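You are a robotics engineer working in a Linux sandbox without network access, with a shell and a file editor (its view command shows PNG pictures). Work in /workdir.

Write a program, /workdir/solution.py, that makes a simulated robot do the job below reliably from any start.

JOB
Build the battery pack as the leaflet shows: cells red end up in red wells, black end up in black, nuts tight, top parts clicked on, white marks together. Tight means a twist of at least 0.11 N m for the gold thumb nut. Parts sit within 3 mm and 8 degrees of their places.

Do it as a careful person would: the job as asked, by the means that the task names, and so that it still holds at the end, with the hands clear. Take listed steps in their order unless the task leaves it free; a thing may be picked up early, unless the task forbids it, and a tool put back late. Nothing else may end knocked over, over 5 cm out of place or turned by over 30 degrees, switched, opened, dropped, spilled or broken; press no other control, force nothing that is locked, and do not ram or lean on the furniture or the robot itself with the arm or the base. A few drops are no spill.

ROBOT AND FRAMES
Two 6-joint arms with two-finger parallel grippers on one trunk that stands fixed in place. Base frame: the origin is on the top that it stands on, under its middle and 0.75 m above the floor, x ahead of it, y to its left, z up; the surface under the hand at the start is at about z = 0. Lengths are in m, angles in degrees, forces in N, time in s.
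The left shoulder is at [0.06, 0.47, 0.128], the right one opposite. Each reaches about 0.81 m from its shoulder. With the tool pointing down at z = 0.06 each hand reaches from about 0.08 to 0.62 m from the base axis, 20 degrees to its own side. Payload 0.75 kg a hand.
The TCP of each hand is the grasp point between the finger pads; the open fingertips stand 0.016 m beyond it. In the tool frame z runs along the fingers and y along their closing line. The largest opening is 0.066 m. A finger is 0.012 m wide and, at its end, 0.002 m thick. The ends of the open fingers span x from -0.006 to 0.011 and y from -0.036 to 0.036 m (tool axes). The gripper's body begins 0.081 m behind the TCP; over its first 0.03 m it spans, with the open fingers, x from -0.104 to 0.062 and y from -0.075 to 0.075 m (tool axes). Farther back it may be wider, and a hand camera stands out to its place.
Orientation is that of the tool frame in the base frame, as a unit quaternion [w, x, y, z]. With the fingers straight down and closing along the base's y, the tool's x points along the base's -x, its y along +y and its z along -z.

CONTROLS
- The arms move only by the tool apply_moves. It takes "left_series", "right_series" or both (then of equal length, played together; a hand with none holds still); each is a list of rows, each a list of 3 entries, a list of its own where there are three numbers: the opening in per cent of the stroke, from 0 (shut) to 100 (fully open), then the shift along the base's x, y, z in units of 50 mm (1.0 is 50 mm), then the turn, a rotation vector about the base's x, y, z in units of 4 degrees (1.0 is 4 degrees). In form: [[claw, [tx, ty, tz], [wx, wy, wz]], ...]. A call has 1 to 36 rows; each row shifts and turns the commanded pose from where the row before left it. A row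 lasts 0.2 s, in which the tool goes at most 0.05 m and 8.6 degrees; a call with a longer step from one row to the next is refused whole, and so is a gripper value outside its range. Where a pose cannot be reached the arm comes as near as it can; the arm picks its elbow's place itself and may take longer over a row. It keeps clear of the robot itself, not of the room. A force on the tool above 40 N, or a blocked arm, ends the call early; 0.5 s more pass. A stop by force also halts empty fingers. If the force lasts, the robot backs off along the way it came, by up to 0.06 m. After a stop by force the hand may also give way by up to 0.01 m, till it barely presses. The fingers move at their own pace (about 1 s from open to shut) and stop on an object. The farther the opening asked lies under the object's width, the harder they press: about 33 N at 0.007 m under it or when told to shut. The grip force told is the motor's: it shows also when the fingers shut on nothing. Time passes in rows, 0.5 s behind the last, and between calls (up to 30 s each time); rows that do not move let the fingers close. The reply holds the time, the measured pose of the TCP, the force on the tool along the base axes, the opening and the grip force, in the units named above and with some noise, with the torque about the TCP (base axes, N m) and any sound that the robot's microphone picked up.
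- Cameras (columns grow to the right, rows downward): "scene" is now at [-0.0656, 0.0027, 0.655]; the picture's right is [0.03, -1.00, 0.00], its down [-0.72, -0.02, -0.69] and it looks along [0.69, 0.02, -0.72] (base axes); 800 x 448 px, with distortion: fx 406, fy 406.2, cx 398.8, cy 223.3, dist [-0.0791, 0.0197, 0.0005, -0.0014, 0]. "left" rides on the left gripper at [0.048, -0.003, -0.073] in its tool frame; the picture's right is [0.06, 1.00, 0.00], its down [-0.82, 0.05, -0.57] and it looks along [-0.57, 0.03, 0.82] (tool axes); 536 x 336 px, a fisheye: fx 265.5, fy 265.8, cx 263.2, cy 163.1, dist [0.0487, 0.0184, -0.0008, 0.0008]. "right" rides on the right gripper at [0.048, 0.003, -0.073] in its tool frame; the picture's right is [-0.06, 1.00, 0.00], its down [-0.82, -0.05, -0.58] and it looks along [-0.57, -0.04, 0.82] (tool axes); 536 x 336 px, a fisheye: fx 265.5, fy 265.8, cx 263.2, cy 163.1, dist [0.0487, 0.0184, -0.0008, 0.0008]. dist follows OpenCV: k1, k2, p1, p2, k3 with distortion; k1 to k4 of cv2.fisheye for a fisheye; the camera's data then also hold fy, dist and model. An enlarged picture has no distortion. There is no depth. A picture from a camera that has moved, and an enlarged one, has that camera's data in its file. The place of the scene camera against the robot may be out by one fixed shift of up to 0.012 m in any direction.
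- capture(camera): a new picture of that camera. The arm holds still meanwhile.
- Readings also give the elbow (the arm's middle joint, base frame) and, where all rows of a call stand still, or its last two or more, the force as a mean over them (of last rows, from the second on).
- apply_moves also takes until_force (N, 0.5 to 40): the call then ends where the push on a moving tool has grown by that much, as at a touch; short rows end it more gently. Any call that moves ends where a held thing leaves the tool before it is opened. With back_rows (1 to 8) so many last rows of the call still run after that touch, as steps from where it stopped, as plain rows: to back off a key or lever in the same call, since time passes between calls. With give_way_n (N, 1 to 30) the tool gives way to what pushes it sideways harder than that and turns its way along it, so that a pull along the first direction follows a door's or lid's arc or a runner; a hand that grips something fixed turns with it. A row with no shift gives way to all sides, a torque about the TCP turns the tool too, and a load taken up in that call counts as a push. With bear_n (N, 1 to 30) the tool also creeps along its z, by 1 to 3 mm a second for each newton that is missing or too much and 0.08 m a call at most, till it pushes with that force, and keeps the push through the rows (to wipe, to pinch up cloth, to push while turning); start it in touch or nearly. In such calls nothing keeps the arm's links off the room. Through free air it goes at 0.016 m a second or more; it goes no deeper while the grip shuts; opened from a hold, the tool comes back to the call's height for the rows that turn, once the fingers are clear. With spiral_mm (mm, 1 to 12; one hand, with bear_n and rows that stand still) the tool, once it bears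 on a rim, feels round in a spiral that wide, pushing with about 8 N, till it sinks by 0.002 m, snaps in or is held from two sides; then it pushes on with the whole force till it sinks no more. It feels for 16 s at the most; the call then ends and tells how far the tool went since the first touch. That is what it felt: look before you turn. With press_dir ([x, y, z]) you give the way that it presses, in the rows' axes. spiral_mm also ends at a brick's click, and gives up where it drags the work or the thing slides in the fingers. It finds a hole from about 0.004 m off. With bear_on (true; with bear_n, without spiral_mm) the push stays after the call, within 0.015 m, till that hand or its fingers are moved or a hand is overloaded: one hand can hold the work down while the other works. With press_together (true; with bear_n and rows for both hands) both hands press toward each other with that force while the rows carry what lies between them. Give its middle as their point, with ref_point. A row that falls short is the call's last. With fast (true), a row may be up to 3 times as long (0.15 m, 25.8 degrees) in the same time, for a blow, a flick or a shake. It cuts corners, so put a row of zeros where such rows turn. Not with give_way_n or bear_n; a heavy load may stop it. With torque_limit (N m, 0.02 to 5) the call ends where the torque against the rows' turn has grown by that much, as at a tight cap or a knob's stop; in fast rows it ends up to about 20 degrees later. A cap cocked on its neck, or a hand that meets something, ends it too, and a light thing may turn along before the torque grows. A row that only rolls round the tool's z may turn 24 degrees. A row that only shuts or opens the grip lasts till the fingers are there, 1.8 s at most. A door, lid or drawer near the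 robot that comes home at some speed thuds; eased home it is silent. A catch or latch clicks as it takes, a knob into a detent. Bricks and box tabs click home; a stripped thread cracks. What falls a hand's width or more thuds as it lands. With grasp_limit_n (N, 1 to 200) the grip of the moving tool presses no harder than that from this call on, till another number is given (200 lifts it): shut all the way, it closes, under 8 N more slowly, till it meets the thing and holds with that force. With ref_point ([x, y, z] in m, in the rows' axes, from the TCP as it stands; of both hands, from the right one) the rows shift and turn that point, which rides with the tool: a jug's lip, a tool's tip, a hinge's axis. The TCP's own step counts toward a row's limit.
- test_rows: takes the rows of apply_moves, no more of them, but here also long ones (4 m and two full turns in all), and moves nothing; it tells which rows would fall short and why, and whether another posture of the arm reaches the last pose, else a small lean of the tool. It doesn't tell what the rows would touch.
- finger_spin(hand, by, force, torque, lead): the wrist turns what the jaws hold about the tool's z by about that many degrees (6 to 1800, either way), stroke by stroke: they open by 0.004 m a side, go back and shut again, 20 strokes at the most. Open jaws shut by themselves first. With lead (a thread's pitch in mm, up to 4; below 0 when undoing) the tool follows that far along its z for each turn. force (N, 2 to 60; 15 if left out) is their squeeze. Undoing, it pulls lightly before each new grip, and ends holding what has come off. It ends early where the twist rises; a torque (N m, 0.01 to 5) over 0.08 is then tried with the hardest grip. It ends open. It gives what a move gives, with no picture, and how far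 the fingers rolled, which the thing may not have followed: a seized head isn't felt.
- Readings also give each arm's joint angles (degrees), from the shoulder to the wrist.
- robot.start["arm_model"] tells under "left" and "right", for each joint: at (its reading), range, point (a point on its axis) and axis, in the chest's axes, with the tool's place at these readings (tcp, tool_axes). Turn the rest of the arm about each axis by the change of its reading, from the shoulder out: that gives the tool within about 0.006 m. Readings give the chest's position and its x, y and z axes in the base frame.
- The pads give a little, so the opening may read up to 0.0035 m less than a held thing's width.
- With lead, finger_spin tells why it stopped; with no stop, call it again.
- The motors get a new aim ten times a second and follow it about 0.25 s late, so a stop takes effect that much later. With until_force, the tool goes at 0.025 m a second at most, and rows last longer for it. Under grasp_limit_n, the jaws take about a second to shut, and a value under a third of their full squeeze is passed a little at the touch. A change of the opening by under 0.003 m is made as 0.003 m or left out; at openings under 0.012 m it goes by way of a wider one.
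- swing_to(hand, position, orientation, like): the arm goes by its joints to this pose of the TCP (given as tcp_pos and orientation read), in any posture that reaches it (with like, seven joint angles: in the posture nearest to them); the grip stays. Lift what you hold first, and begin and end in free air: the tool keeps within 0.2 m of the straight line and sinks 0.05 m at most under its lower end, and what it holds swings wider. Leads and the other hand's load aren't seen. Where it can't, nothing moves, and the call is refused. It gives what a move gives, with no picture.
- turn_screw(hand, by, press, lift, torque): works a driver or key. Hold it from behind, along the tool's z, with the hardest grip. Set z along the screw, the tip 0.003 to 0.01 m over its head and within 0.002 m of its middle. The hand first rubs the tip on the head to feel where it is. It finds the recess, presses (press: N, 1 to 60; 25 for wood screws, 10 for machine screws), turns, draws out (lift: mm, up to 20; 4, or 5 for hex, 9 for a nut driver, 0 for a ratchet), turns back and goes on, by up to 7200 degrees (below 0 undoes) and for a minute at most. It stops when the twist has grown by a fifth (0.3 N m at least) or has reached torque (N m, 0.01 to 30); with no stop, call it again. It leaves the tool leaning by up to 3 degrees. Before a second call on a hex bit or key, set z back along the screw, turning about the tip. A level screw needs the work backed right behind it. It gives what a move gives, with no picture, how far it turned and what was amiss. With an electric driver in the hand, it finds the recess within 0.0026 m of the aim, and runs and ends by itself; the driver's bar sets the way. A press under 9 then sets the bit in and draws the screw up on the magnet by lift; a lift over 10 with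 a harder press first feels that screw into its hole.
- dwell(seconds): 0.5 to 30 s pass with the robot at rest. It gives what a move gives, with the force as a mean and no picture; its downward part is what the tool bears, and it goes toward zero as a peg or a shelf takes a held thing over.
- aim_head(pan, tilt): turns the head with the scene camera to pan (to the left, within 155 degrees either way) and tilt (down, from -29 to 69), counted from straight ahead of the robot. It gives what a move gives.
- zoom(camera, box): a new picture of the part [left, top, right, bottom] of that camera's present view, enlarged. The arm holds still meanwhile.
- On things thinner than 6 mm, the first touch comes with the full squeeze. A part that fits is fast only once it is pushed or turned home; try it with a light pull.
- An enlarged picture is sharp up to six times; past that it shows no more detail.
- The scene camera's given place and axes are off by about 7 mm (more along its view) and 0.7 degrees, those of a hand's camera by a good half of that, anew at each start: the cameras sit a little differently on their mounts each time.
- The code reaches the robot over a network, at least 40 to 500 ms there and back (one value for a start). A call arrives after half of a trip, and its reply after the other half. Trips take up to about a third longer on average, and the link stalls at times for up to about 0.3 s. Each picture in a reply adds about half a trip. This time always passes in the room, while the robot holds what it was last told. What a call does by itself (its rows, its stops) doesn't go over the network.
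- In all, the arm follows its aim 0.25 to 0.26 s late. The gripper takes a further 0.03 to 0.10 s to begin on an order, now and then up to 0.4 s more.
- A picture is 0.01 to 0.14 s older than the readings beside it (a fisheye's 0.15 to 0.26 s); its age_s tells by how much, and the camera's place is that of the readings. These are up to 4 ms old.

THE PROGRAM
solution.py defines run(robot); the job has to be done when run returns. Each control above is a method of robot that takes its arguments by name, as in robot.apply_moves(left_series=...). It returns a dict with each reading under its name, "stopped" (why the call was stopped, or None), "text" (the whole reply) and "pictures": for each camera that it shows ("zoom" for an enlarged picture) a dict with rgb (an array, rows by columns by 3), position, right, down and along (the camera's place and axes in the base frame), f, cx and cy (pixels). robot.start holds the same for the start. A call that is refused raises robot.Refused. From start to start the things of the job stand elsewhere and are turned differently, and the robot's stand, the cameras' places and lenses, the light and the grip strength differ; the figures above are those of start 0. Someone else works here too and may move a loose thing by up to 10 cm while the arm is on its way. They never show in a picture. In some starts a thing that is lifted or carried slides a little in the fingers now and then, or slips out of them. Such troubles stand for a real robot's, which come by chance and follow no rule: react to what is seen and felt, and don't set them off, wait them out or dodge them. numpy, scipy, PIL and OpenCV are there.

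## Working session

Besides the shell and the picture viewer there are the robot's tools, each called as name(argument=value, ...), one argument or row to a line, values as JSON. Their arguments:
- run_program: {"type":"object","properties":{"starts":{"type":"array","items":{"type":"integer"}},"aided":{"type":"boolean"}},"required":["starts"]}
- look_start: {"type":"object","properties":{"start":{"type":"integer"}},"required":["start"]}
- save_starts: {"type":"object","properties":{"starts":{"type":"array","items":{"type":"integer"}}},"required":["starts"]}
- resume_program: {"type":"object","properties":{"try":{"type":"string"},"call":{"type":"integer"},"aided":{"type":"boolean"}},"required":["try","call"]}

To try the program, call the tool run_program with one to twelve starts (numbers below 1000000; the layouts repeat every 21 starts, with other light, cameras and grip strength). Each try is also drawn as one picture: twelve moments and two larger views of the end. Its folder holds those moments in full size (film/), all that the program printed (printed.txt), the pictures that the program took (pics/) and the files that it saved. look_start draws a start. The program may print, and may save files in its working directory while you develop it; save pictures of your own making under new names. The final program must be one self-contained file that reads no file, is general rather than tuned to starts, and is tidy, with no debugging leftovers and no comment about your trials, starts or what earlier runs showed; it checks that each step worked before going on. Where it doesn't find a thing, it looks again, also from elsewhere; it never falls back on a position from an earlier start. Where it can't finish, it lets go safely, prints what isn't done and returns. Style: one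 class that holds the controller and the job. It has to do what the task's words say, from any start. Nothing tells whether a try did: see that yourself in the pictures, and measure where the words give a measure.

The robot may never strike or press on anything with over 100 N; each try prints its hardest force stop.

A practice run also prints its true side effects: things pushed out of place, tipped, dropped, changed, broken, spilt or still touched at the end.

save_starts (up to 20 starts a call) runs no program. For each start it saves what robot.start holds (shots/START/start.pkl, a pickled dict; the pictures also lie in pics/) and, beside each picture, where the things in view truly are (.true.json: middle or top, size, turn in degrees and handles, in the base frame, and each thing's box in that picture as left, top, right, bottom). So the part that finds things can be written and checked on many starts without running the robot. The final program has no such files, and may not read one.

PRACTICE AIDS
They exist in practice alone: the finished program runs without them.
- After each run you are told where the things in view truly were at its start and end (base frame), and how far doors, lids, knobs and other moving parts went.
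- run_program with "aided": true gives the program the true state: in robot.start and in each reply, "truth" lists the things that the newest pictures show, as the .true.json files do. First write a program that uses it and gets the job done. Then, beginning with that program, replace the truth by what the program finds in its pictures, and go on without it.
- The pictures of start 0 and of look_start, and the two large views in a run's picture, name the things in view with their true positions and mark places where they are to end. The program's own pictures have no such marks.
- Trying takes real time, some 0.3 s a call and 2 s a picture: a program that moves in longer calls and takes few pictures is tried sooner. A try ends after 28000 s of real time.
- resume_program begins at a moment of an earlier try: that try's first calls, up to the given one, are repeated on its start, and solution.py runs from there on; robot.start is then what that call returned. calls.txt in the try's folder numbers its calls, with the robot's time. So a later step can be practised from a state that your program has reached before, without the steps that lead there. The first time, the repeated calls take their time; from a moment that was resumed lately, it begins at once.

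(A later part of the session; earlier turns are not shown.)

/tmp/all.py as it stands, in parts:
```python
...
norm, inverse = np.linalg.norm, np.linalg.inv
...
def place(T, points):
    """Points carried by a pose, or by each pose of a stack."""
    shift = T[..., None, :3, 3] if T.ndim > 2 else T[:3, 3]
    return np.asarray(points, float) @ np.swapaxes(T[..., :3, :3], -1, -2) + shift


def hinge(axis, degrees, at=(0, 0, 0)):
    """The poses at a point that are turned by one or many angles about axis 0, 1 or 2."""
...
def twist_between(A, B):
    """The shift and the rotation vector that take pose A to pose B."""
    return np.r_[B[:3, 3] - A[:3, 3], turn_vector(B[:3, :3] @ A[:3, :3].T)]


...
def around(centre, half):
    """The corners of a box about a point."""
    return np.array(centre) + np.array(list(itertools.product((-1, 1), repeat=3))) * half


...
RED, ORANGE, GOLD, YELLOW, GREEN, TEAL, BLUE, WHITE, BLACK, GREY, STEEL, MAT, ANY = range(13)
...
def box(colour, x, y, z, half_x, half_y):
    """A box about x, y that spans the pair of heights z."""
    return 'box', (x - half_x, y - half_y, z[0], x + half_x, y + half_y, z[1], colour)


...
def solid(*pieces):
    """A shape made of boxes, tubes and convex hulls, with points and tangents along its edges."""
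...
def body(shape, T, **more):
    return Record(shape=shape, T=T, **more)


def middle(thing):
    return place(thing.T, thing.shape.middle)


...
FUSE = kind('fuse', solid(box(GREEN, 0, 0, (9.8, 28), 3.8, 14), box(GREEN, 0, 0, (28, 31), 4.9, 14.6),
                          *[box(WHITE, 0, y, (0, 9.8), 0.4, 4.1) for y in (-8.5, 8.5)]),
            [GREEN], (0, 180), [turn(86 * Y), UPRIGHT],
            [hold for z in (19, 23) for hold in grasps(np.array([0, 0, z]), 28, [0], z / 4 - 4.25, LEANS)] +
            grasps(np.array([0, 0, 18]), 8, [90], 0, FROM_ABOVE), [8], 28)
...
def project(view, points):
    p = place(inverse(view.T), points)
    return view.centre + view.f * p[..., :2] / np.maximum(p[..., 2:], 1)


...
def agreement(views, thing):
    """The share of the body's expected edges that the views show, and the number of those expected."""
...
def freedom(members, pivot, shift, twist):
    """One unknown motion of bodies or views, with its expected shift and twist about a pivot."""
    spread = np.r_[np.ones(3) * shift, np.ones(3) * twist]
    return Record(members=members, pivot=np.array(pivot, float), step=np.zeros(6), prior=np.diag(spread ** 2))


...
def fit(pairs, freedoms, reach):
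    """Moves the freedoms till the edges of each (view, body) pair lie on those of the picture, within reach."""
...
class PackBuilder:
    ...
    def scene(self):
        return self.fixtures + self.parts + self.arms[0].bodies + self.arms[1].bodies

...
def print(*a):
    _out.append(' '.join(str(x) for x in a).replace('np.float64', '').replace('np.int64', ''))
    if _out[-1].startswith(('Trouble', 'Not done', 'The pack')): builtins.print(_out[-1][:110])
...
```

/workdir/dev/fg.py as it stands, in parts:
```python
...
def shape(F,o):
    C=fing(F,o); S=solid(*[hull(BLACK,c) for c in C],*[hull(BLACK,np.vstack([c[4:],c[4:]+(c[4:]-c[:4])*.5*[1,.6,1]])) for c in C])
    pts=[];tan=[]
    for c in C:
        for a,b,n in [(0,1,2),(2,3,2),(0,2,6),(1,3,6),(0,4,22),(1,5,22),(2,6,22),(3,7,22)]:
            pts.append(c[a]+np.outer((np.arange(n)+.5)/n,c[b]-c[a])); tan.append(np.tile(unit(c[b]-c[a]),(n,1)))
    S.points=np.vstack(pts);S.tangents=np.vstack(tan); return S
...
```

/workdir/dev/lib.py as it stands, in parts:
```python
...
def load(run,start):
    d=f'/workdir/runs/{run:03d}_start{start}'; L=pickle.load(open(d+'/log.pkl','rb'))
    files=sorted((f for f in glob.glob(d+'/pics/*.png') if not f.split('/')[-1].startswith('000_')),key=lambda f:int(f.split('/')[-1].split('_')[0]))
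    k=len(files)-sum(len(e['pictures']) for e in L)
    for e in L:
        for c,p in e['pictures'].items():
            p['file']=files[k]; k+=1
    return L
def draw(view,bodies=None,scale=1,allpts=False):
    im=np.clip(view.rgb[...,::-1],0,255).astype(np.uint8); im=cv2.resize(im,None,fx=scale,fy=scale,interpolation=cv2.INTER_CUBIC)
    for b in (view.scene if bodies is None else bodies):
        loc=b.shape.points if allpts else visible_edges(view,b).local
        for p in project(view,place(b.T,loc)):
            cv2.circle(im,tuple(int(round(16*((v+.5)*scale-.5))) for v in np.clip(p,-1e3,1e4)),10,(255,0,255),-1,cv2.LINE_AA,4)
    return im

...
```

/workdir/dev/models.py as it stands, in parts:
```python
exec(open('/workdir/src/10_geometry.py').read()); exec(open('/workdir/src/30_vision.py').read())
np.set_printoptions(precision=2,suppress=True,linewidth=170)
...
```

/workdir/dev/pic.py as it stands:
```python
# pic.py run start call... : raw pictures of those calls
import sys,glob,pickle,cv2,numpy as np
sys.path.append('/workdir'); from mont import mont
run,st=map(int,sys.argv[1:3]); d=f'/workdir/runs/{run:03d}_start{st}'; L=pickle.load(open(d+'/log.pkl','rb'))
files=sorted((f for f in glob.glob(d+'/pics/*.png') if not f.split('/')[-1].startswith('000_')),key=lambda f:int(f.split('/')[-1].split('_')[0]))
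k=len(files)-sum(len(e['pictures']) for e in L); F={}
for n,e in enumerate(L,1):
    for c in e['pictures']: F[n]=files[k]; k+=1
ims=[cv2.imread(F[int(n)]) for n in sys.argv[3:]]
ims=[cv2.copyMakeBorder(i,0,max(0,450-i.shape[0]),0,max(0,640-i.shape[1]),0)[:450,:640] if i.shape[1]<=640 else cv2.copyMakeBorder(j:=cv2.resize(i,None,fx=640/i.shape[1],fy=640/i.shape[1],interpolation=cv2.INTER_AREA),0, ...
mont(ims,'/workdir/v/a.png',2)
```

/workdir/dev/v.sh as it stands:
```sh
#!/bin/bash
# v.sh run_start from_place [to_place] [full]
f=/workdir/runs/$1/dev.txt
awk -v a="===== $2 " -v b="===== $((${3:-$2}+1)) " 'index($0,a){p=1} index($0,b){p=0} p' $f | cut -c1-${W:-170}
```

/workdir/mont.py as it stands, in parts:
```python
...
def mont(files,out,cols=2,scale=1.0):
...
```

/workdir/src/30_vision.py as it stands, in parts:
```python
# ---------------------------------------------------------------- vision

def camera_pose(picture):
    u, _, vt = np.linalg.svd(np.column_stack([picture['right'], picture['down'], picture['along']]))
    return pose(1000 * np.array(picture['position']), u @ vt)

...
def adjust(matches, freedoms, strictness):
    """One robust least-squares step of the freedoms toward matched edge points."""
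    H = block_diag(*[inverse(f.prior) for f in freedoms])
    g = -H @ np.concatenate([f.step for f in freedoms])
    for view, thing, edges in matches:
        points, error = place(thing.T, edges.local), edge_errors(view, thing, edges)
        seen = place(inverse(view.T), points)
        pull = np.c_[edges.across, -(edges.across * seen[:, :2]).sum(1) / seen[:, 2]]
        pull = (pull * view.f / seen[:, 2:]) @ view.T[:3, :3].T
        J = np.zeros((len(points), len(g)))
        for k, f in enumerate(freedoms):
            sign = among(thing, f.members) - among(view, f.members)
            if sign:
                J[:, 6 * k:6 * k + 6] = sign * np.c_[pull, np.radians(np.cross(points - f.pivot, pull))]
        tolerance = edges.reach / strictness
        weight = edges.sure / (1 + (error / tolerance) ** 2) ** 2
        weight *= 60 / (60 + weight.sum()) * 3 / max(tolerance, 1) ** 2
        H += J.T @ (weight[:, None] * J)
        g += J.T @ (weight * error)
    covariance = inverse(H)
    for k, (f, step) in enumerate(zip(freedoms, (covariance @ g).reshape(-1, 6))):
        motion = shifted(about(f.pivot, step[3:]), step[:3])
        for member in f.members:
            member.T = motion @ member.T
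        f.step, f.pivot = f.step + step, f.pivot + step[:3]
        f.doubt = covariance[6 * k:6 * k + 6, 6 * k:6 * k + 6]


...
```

```bash
cd /workdir && export OMP_NUM_THREADS=1 OPENBLAS_NUM_THREADS=1; cat > dev/fz.py <<'P'
exec(open('/workdir/dev/lib.py').read())
def thaw(d):
    v=Record(T=d['T'],f=d['f'],centre=d['centre'],size=d['size'],rgb=d['rgb'].astype(np.float32),shares={},scene=[body(s,T) for s,T in d['scene']]); return v
def looks(k,st): return {g['n']:g for g in pickle.load(open(f'/tmp/looks_{k}_{st}.pkl','rb'))}
def crop(view,part,scale=3,pad=25):
    px=project(view,place(part.T,part.shape.points)); lo=np.maximum(px.min(0)-pad,0).astype(int); hi=(px.max(0)+pad).astype(int)
    s=int(max(1,min(scale,round(620/(hi-lo).max()))))
    im=draw(view,[part],s)[lo[1]*s:hi[1]*s,lo[0]*s:hi[0]*s]
    im=np.clip(255*(im/255.)**0.7,0,255).astype(np.uint8)
    return cv2.copyMakeBorder(im,0,max(0,480-im.shape[0]),0,max(0,660-im.shape[1]),0)[:480,:660]
if __name__=='__main__':
    ims=[]
    for a in sys.argv[1:]:
        st,n=map(int,a.split(':')); g=looks(14,st)[n]; part=body(FUSE.shape,g['T']); v=thaw(g['views'][1]); v.scene.append(part); ims.append(crop(v,part))
    mont(ims,'v/a.png',2)
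P
python3 dev/fz.py 23:1047 27:1072 31:1028 34:1314
```

```text
(960, 1320, 3)
```

View /workdir/v/a.png

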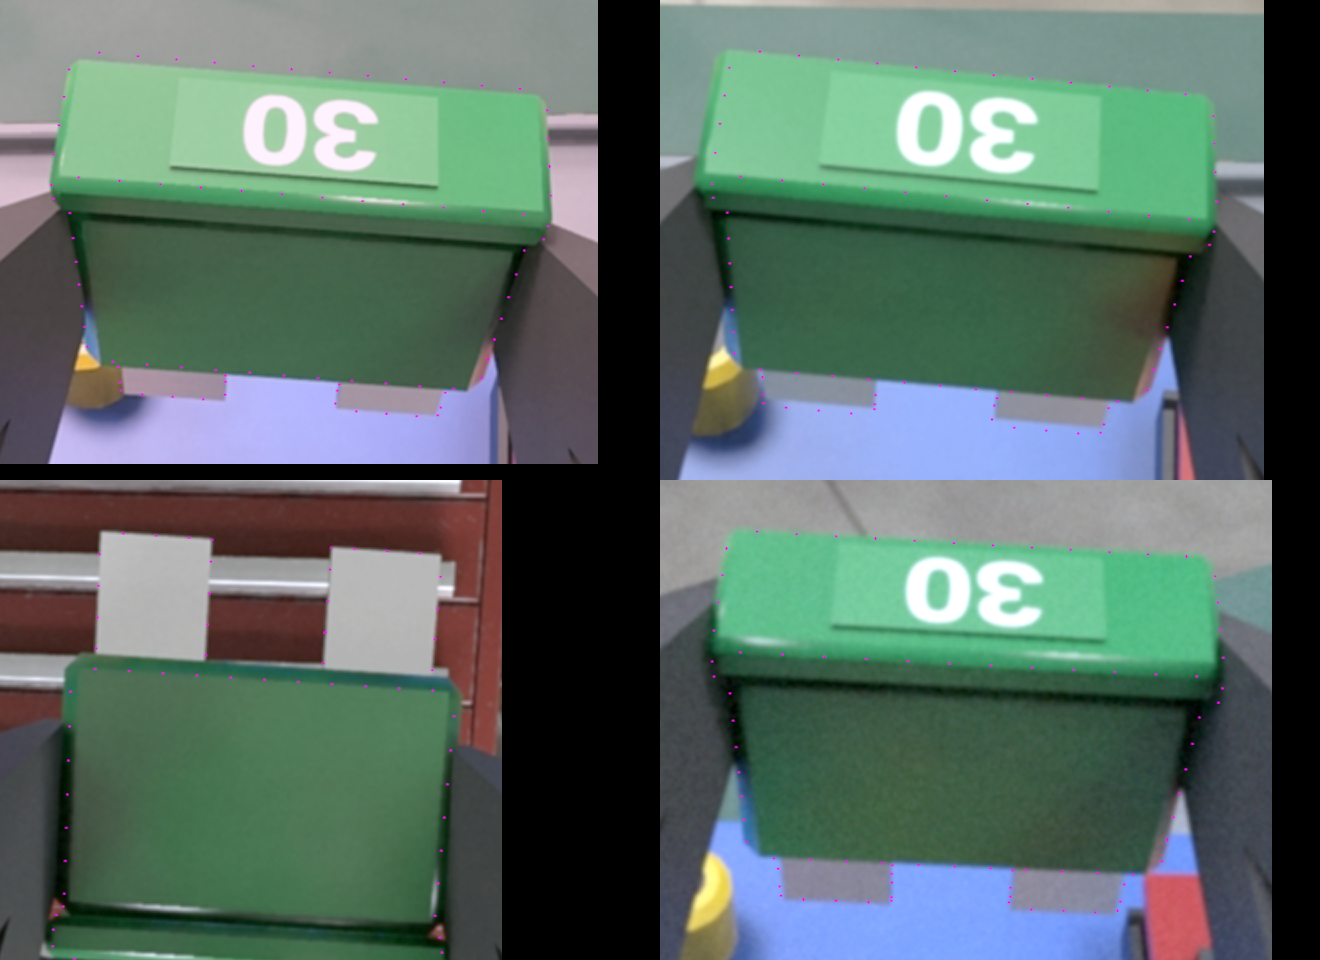

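```bash
cd /workdir && export OMP_NUM_THREADS=1 OPENBLAS_NUM_THREADS=1; python3 - <<'P'
import sys; sys.path.append('dev'); from ed import sub
sub('30_vision','''        H += J.T @ (weight[:, None] * J)
        g += J.T @ (weight * error)
''','''        # Rounded and mirroring edges make a body seem a little too large or too small, which must not pass for range.
        swell = ((edges.pixels - project(view, middle(thing))) * edges.across).sum(1) * SWELL / thing.shape.radius
        weighted = J.T * weight - np.outer(J.T @ (weight * swell), weight * swell) / (1 + weight @ swell ** 2)
        H += weighted @ J
        g += weighted @ error
''')
sub('30_vision','''# ---------------------------------------------------------------- vision
''','''# ---------------------------------------------------------------- vision

SWELL = 0.4

''')
P
cat > dev/fy.py <<'P'
__name__='x'; exec(open('/workdir/dev/fz.py').read())
def shape_for(v):
    w={0:14,1:13.5,2:14}[v]
    s=solid(box(GREEN, 0, 0, (9.8, 28), 3.8, w), box(GREEN, 0, 0, (28, 31), 4.9, 14.6 if v==0 else 14.8),*[box(WHITE, 0, y, (0, 9.8), 0.4, 4.1) for y in (-8.5, 8.5)])
    if v==2:
        keep=~((np.abs(s.points[:,1])>13.9)&(s.points[:,2]<27.9)); s.points,s.tangents=s.points[keep],s.tangents[keep]
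    return s
def chain(st,ns,shape,first,near):
    G=looks(14,st); out=[]; T=None; grip=None; prev=None
    for i,n in enumerate(ns):
        g=G[n]; views=[thaw(d) for d in g['views']]
        if not g['held']:
            T=g['T0'] if T is None else T; d=(3,1)[i]; sh,tw,reach=d*np.array([1,1,0.8*ZF]),d,1+d
        else:
            if grip is None:
                # carry the change of the estimate over to the grasp
                grip=inverse(g['hand'])@g['T0']@inverse(G[ns[1]]['T'])@T; d=first
            else: d=near
            T=g['hand']@grip; sh,tw,reach=d,2.5*d,1.5+d
        part=body(shape,T)
        for v in views: v.scene.append(part)
        fit([(v,part) for v in views],[freedom([part],middle(part),sh,tw)],reach); T=part.T
        if g['held']:
            grip=inverse(g['hand'])@T; out.append(np.r_[T[:3,3]-g['seat'][:3,3],twist_between(g['seat'],T@hinge(2,180*(T[:3,0]@g['seat'][:3,0]<0)))[4],agreement(views,part)[0]])
    return out
C={23:[1033,1038,1047,1051,1065],25:[1019,1022,1032,1036,1050,1055,1069],-25:[1162,1165,1174,1178,1191],27:[1059,1062,1072,1076,1088],31:[1018,1021,1028,1034,1048,1054,1068],34:[1297,1302,1314,1320,1334]}
for cfg in sys.argv[1:]:
    SWELL,v,first,near,ZF=eval(cfg); print('cfg',cfg)
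    for st,ns in C.items():
        o=chain(abs(st),ns,shape_for(v),first,near); print(st,*[str(x.round(1)[:4].tolist())+' %.2f'%x[4] for x in o[2::2]])
P
(python3 dev/fy.py 0,0,2,0.6,1 0.4,0,2,0.6,1 0.4,1,2,0.6,1 > /tmp/c1.txt 2>&1 & python3 dev/fy.py 0.4,2,2,0.6,1 0.4,2,1,0.4,0.3 0.8,2,1,0.4,0.3 > /tmp/c2.txt 2>&1; wait); cat /tmp/c1.txt /tmp/c2.txt; for s in 23 27 31 34; do W=150 dev/v.sh 025_start$s 14 | grep -E 'looked|feel|down|pushed|SOUND' | sed -E 's/ F .*//; s/^[0-9]+ +//; s/ +/ /g' | awk '{printf "%s | ", $0} END{print ""}' | sed 's/looked/L/g; s/feel/f/g; s/\] \[[^]]*\]/]/g' | cut -c1-700; done
```

```text
cfg 0,0,2,0.6,1
23 [-0.8, 0.2, 6.5, 1.7] 0.52
25 [0.6, -1.8, 8.1, -0.7] 0.48 [0.4, -0.7, 8.9, 1.4] 0.46
-25 [1.3, -1.3, 6.4, -0.4] 0.55
27 [0.2, 0.5, 5.3, 0.3] 0.49
31 [-0.3, 0.0, 7.2, -1.5] 0.48 [0.5, 0.1, 6.2, 0.0] 0.65
34 [1.0, -0.2, 6.3, 0.4] 0.35
cfg 0.4,0,2,0.6,1
23 [-0.7, 0.2, 6.4, 1.6] 0.51
25 [0.8, -1.7, 7.9, -0.7] 0.48 [0.9, -0.8, 8.5, 1.1] 0.46
-25 [3.4, -1.6, 4.8, -1.5] 0.51
27 [0.0, 0.1, 5.4, -0.0] 0.45
31 [-0.1, -0.0, 6.3, -0.3] 0.44 [0.4, 0.1, 6.2, 0.1] 0.69
34 [1.6, -0.9, 5.8, 0.0] 0.42
cfg 0.4,1,2,0.6,1
23 [-0.9, 0.5, 6.4, 2.1] 0.55
25 [0.5, -2.1, 7.9, -0.3] 0.50 [0.8, -1.1, 8.4, 1.2] 0.45
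-25 [2.0, -1.6, 5.9, -1.0] 0.59
27 [-0.0, 0.0, 5.5, 0.0] 0.44
31 [0.2, -0.1, 6.3, -1.1] 0.47 [0.7, 0.0, 6.2, -0.4] 0.67
34 [1.9, -0.6, 5.6, -0.1] 0.40
cfg 0.4,2,2,0.6,1
23 [-0.8, 0.4, 6.5, 1.8] 0.58
25 [0.3, -2.0, 8.1, -0.2] 0.56 [0.7, -0.8, 8.5, 1.2] 0.53
-25 [2.2, -1.4, 5.8, -1.1] 0.60
27 [-0.0, -0.3, 5.4, 0.1] 0.55
31 [0.3, -0.1, 6.3, -1.4] 0.57 [0.6, 0.1, 6.2, -0.2] 0.74
34 [1.8, -0.4, 5.7, -0.1] 0.47
cfg 0.4,2,1,0.4,0.3
23 [-0.3, 0.4, 6.3, 1.3] 0.60
25 [0.8, -2.0, 8.1, -1.1] 0.59 [0.8, -0.9, 8.4, 1.1] 0.53
-25 [2.4, -1.5, 5.4, -0.9] 0.57
27 [-1.3, 0.5, 6.6, 0.7] 0.49
31 [1.8, -0.2, 6.7, -5.7] 0.56 [2.0, -0.2, 6.3, -2.6] 0.78
34 [1.3, -0.5, 5.9, 0.6] 0.44
cfg 0.8,2,1,0.4,0.3
23 [-0.3, 0.4, 6.3, 1.3] 0.60
25 [0.7, -1.9, 8.1, -1.0] 0.58 [0.7, -0.8, 8.5, 1.2] 0.53
-25 [2.4, -1.5, 5.4, -0.9] 0.57
27 [-1.2, 0.4, 6.5, 0.6] 0.51
31 [1.8, -0.2, 6.6, -5.1] 0.60 [2.1, -0.2, 6.3, -2.7] 0.78
34 [1.2, -0.5, 5.9, 0.6] 0.44
L [-1.66 1.21 42.03] | L [-0.39 0.19 15.19] | f [ 0.14 -0.36 8.28] | f [ 0.14 -0.36 8.18] | f [ 0.14 -0.39 8.09] | f [ 0.18 -0.33 8.03] | f [-0.06 0.26 7.58] | f [0.02 0.09 7.65] | f [0.01 0.15 7.54] | f [0.12 0.1 7.45] | f [0.13 0.1 7.35] | L [-0.89 0.14 6.44] | down [-0.06 -0.47 5.51] | SOUND ['heard: snap'] | pushed [-0.11 -0.42 0.39] | 
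L [-1.59 0.02 40.41] | L [-0.13 -0.37 13.8 ] | f [0.17 0.24 7.95] | f [0.18 0.25 7.66] | f [0.07 0.36 6.96] | f [0.07 0.37 6.86] | f [0.09 0.39 6.34] | f [0.2 0.3 6.15] | f [ 1.51 -0.2 6.51] | f [ 1.55 -0.24 6.54] | f [0.6 0.03 6.09] | L [-0.18 0.05 5.58] | down [0.17 0.37 5.39] | SOUND ['heard: snap'] | pushed [ 0.52 0.06 -0.1 ] | 
L [-3.47 0.47 39.97] | L [ 1.14 1.54 12.95] | f [-0.03 -0.21 8.21] | f [-0. -0.19 8.07] | f [ 0.2 -0.29 8.07] | f [-0.32 -0.34 7.61] | f [-0.32 -0.28 7.61] | f [-0.3 -0.32 7.47] | f [-0.31 -0.38 7.47] | f [ 0.92 -0.38 7.83] | f [-0.01 -0.46 7.47] | L [-0.25 0.02 7.29] | L [ 0.67 0.62 16.39] | f [ 0.08 -0.13 8.09] | f [ 0.13 -0.19 7.97] | f [ 0.12 -0.16 7.98] | f [ 0.12 -0.17 7.88] | f [ 0.28 -0.3 7.53] | f [ 0.29 -0.21 7.44] | f [ 0.09 -0.03 7.13] | f [-0.1 -0.08 7.1 ] | f [ 0.06 -0.02 7.05] | L [0.45 0.07 6.23] | down [ 0.59 -0.26 5.5 ] | SOUND ['heard: snap'] | pushed [ 0.09 -0.73 -0.08] | 
L [-2.05 -0.76 43.02] | L [ 0.47 -1.18 13.77] | f [ 0.86 -0.31 8.38] | f [ 0.48 -0.07 8.05] | f [ 0.53 -0.06 8.02] | f [0.65 0.66 8.11] | f [0.65 0.66 8.11] | f [1.06 0.52 8.21] | f [ 2.06 -0.15 8.2 ] | f [ 2.06 -0.15 8.2 ] | f [1.23 0.2 7.59] | Trouble: the left hand cannot set the fuse down as it holds it. | Trouble: the left hand cannot set the fuse down as it holds it. | Trouble: the left hand cannot set the fuse down as it holds it. | Trouble: the left hand cannot set the fuse down as it holds it. | Trouble: the left hand cannot set the fuse down as it holds it. | Trouble: the left hand cannot set the fuse down as it holds it. | 
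```

```bash
cd /workdir && export OMP_NUM_THREADS=1 OPENBLAS_NUM_THREADS=1; cat > dev/fx.py <<'P'
__name__='x'; exec(open('/workdir/dev/fz.py').read())
ims=[]
for a in sys.argv[2:]:
    st,n=map(int,a.split(':')); g=looks(int(sys.argv[1]),st)[n]; v=thaw(g['views'][1])
    px=project(v,place(g['seat'],around([0,0,8],[6,19,7]))); lo=np.maximum(px.min(0),0).astype(int); hi=px.max(0).astype(int)
    im=np.clip(255*(np.clip(v.rgb[lo[1]:hi[1],lo[0]:hi[0],::-1],0,255)/200.)**0.6,0,255).astype(np.uint8); s=640/im.shape[1]
    im=cv2.resize(im,None,fx=s,fy=s,interpolation=cv2.INTER_CUBIC)
    im=cv2.copyMakeBorder(im,0,max(0,300-im.shape[0]),0,max(0,640-im.shape[1]),0)[:300,:640]; cv2.putText(im,a,(5,20),0,.6,(0,0,255),2); ims.append(im)
mont(ims,'v/a.png',2)
P
python3 dev/fx.py 14 25:1050 25:1085 25:1123 25:1191 23:1065 27:1088
```

```text
(900, 1280, 3)
```

View /workdir/v/a.png

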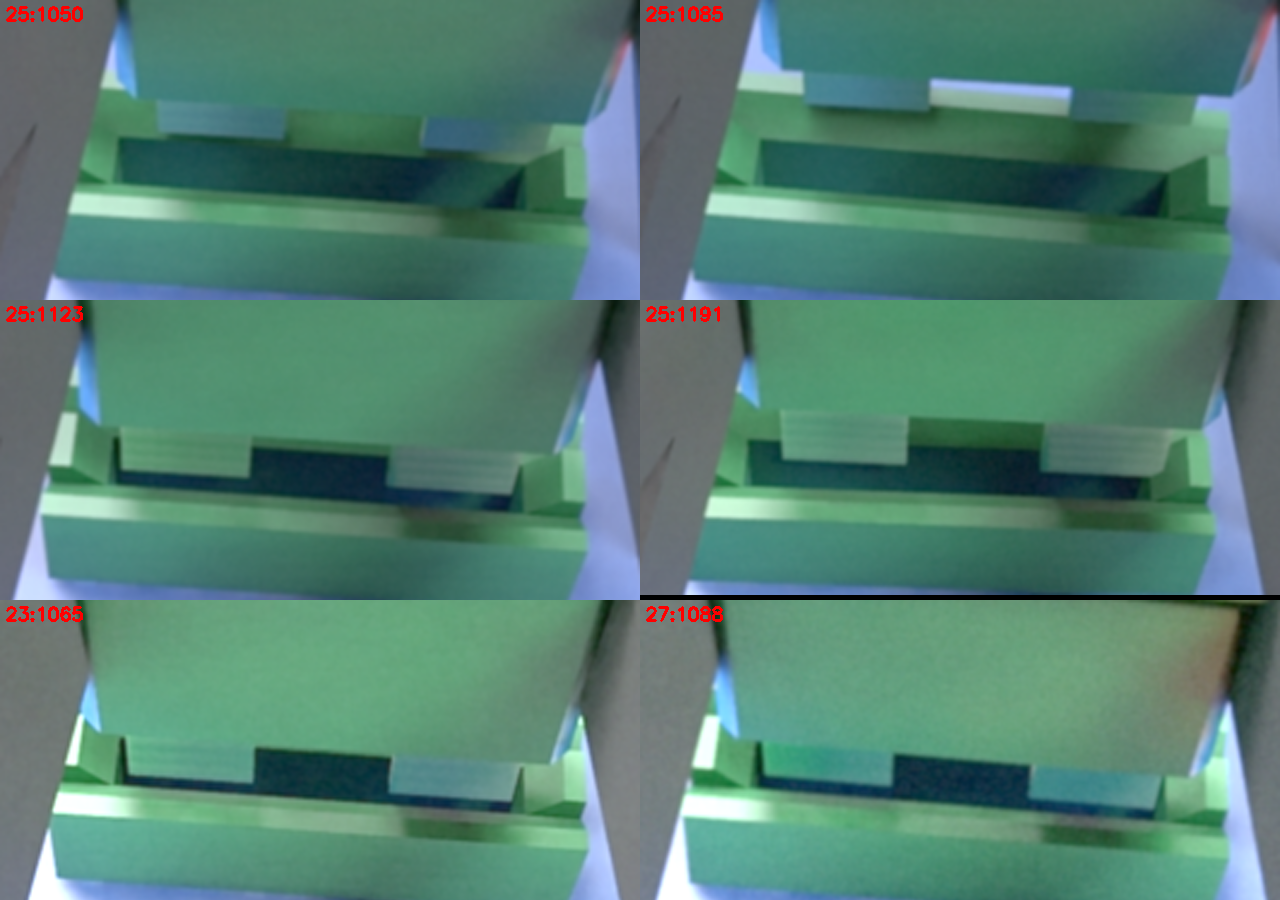

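```bash
cd /workdir && export OMP_NUM_THREADS=1 OPENBLAS_NUM_THREADS=1; for s in 27 33; do W=140 dev/v.sh 025_start$s 12 | sed -n 3,5p; done; W=140 dev/v.sh 025_start32 7 | grep -E 'plan|Trouble|look r|look l' | head -12;  python3 dev/pic.py 25 24 785 786; cp v/a.png /tmp/a1.png; python3 dev/pic.py 25 27 781 782;  python3 -c "
import cv2,numpy as np
cv2.imwrite('/workdir/v/a.png',np.vstack([cv2.imread('/tmp/a1.png'),cv2.imread('/workdir/v/a.png')]))"
```

```text
778 plan 6.5 [('right', 30, 22, [15, 27, 96, -28, 34, 50]), ('right', 30, 22, [42, 33, 65, 11, 53, -22])]
782   look r [ 0.15 -0.07 -0.17  0.13 -0.01  0.06] ('nut', (0.1), [0.64, 0.13, -0.16, 0.34, 0.3, 0.01]) H [0. 0.]
Trouble: the nut is no longer where it was.
770 plan 6.5 [('right', 25, 22, [20, 32, 85, -13, 40, 28]), ('right', 25, 22, [42, 36, 58, 9, 62, -22])]
774   look r [-0.99 -0.41 -1.01 -0.03  0.01  0.04] ('nut', (0.7), [-0.13, 0.27, -0.32, 0.58, -0.02, 0.0]) H [0. 0.]
779   look r [ 0.1   0.2  -0.   -0.04 -0.01 -0.02] ('nut', (0.7), [0.09, 0.04, -0.02, 0.54, 0.04, 0.0]) H [0. 0.]
436 plan 14.3 [('left', 45, 32, [1, 36, 87, -57, 49, -80]), ('left', 45, 32, [-34, 54, 39, -41, 65, -113])]
440   look l [-0.47  0.21 -0.18 -0.07  0.03 -0.06] ('link', (0.86), [0.28, 0.07, -0.18, -1.06, -0.59, 0.05]) H [0. 0.]
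444   look l [ 0.38 -0.12 -0.12 -0.01 -0.04 -0.02] ('link', (0.86), [0.31, -0.25, -0.25, -1.41, -0.95, -0.11]) H [0. 0.]
Trouble: the left hand cannot set the link down as it holds it.
460   look l [-0.35 -0.24  0.12  0.04  0.1  -0.08] ('link', (0.81), [0.57, 0.06, 0.4, -0.22, 2.1, 0.06]) H [0. 0.]
467   look l [ 0.03  0.21 -0.26 -0.07  0.03  0.02] ('link', (0.84), [0.51, 0.89, -0.33, -1.28, -0.3, 0.03]) H [0. 0.]
471 plan 14.6 [('left', 46, 32, [2, 37, 87, -55, 59, -72]), ('left', 45, 32, [-34, 54, 39, -41, 65, -113])]
474   look l [-0.24  0.15 -0.06 -0.03  0.05  0.02] ('link', (0.89), [-0.0, -0.03, 0.03, -0.37, -0.27, 0.07]) H [0. 0.]
478   look l [-0.18 -0.24  0.03  0.02  0.01 -0.02] ('link', (0.89), [0.2, -0.29, -0.08, -1.56, -0.56, -0.0]) H [0. 0.]
Trouble: the left hand cannot set the link down as it holds it.
492   look l [ 0.27 -0.08  0.06  0.04 -0.01 -0.08] ('link', (0.81), [0.48, 0.03, 0.93, 0.19, 1.78, -0.1]) H [0. 0.]
499   look l [-0.34 -0.13 -0.15 -0.04  0.    0.02] ('link', (0.88), [1.81, 0.99, -0.33, -1.03, -0.36, 0.21]) H [0. 0.]
(450, 1280, 3)
(450, 1280, 3)
```

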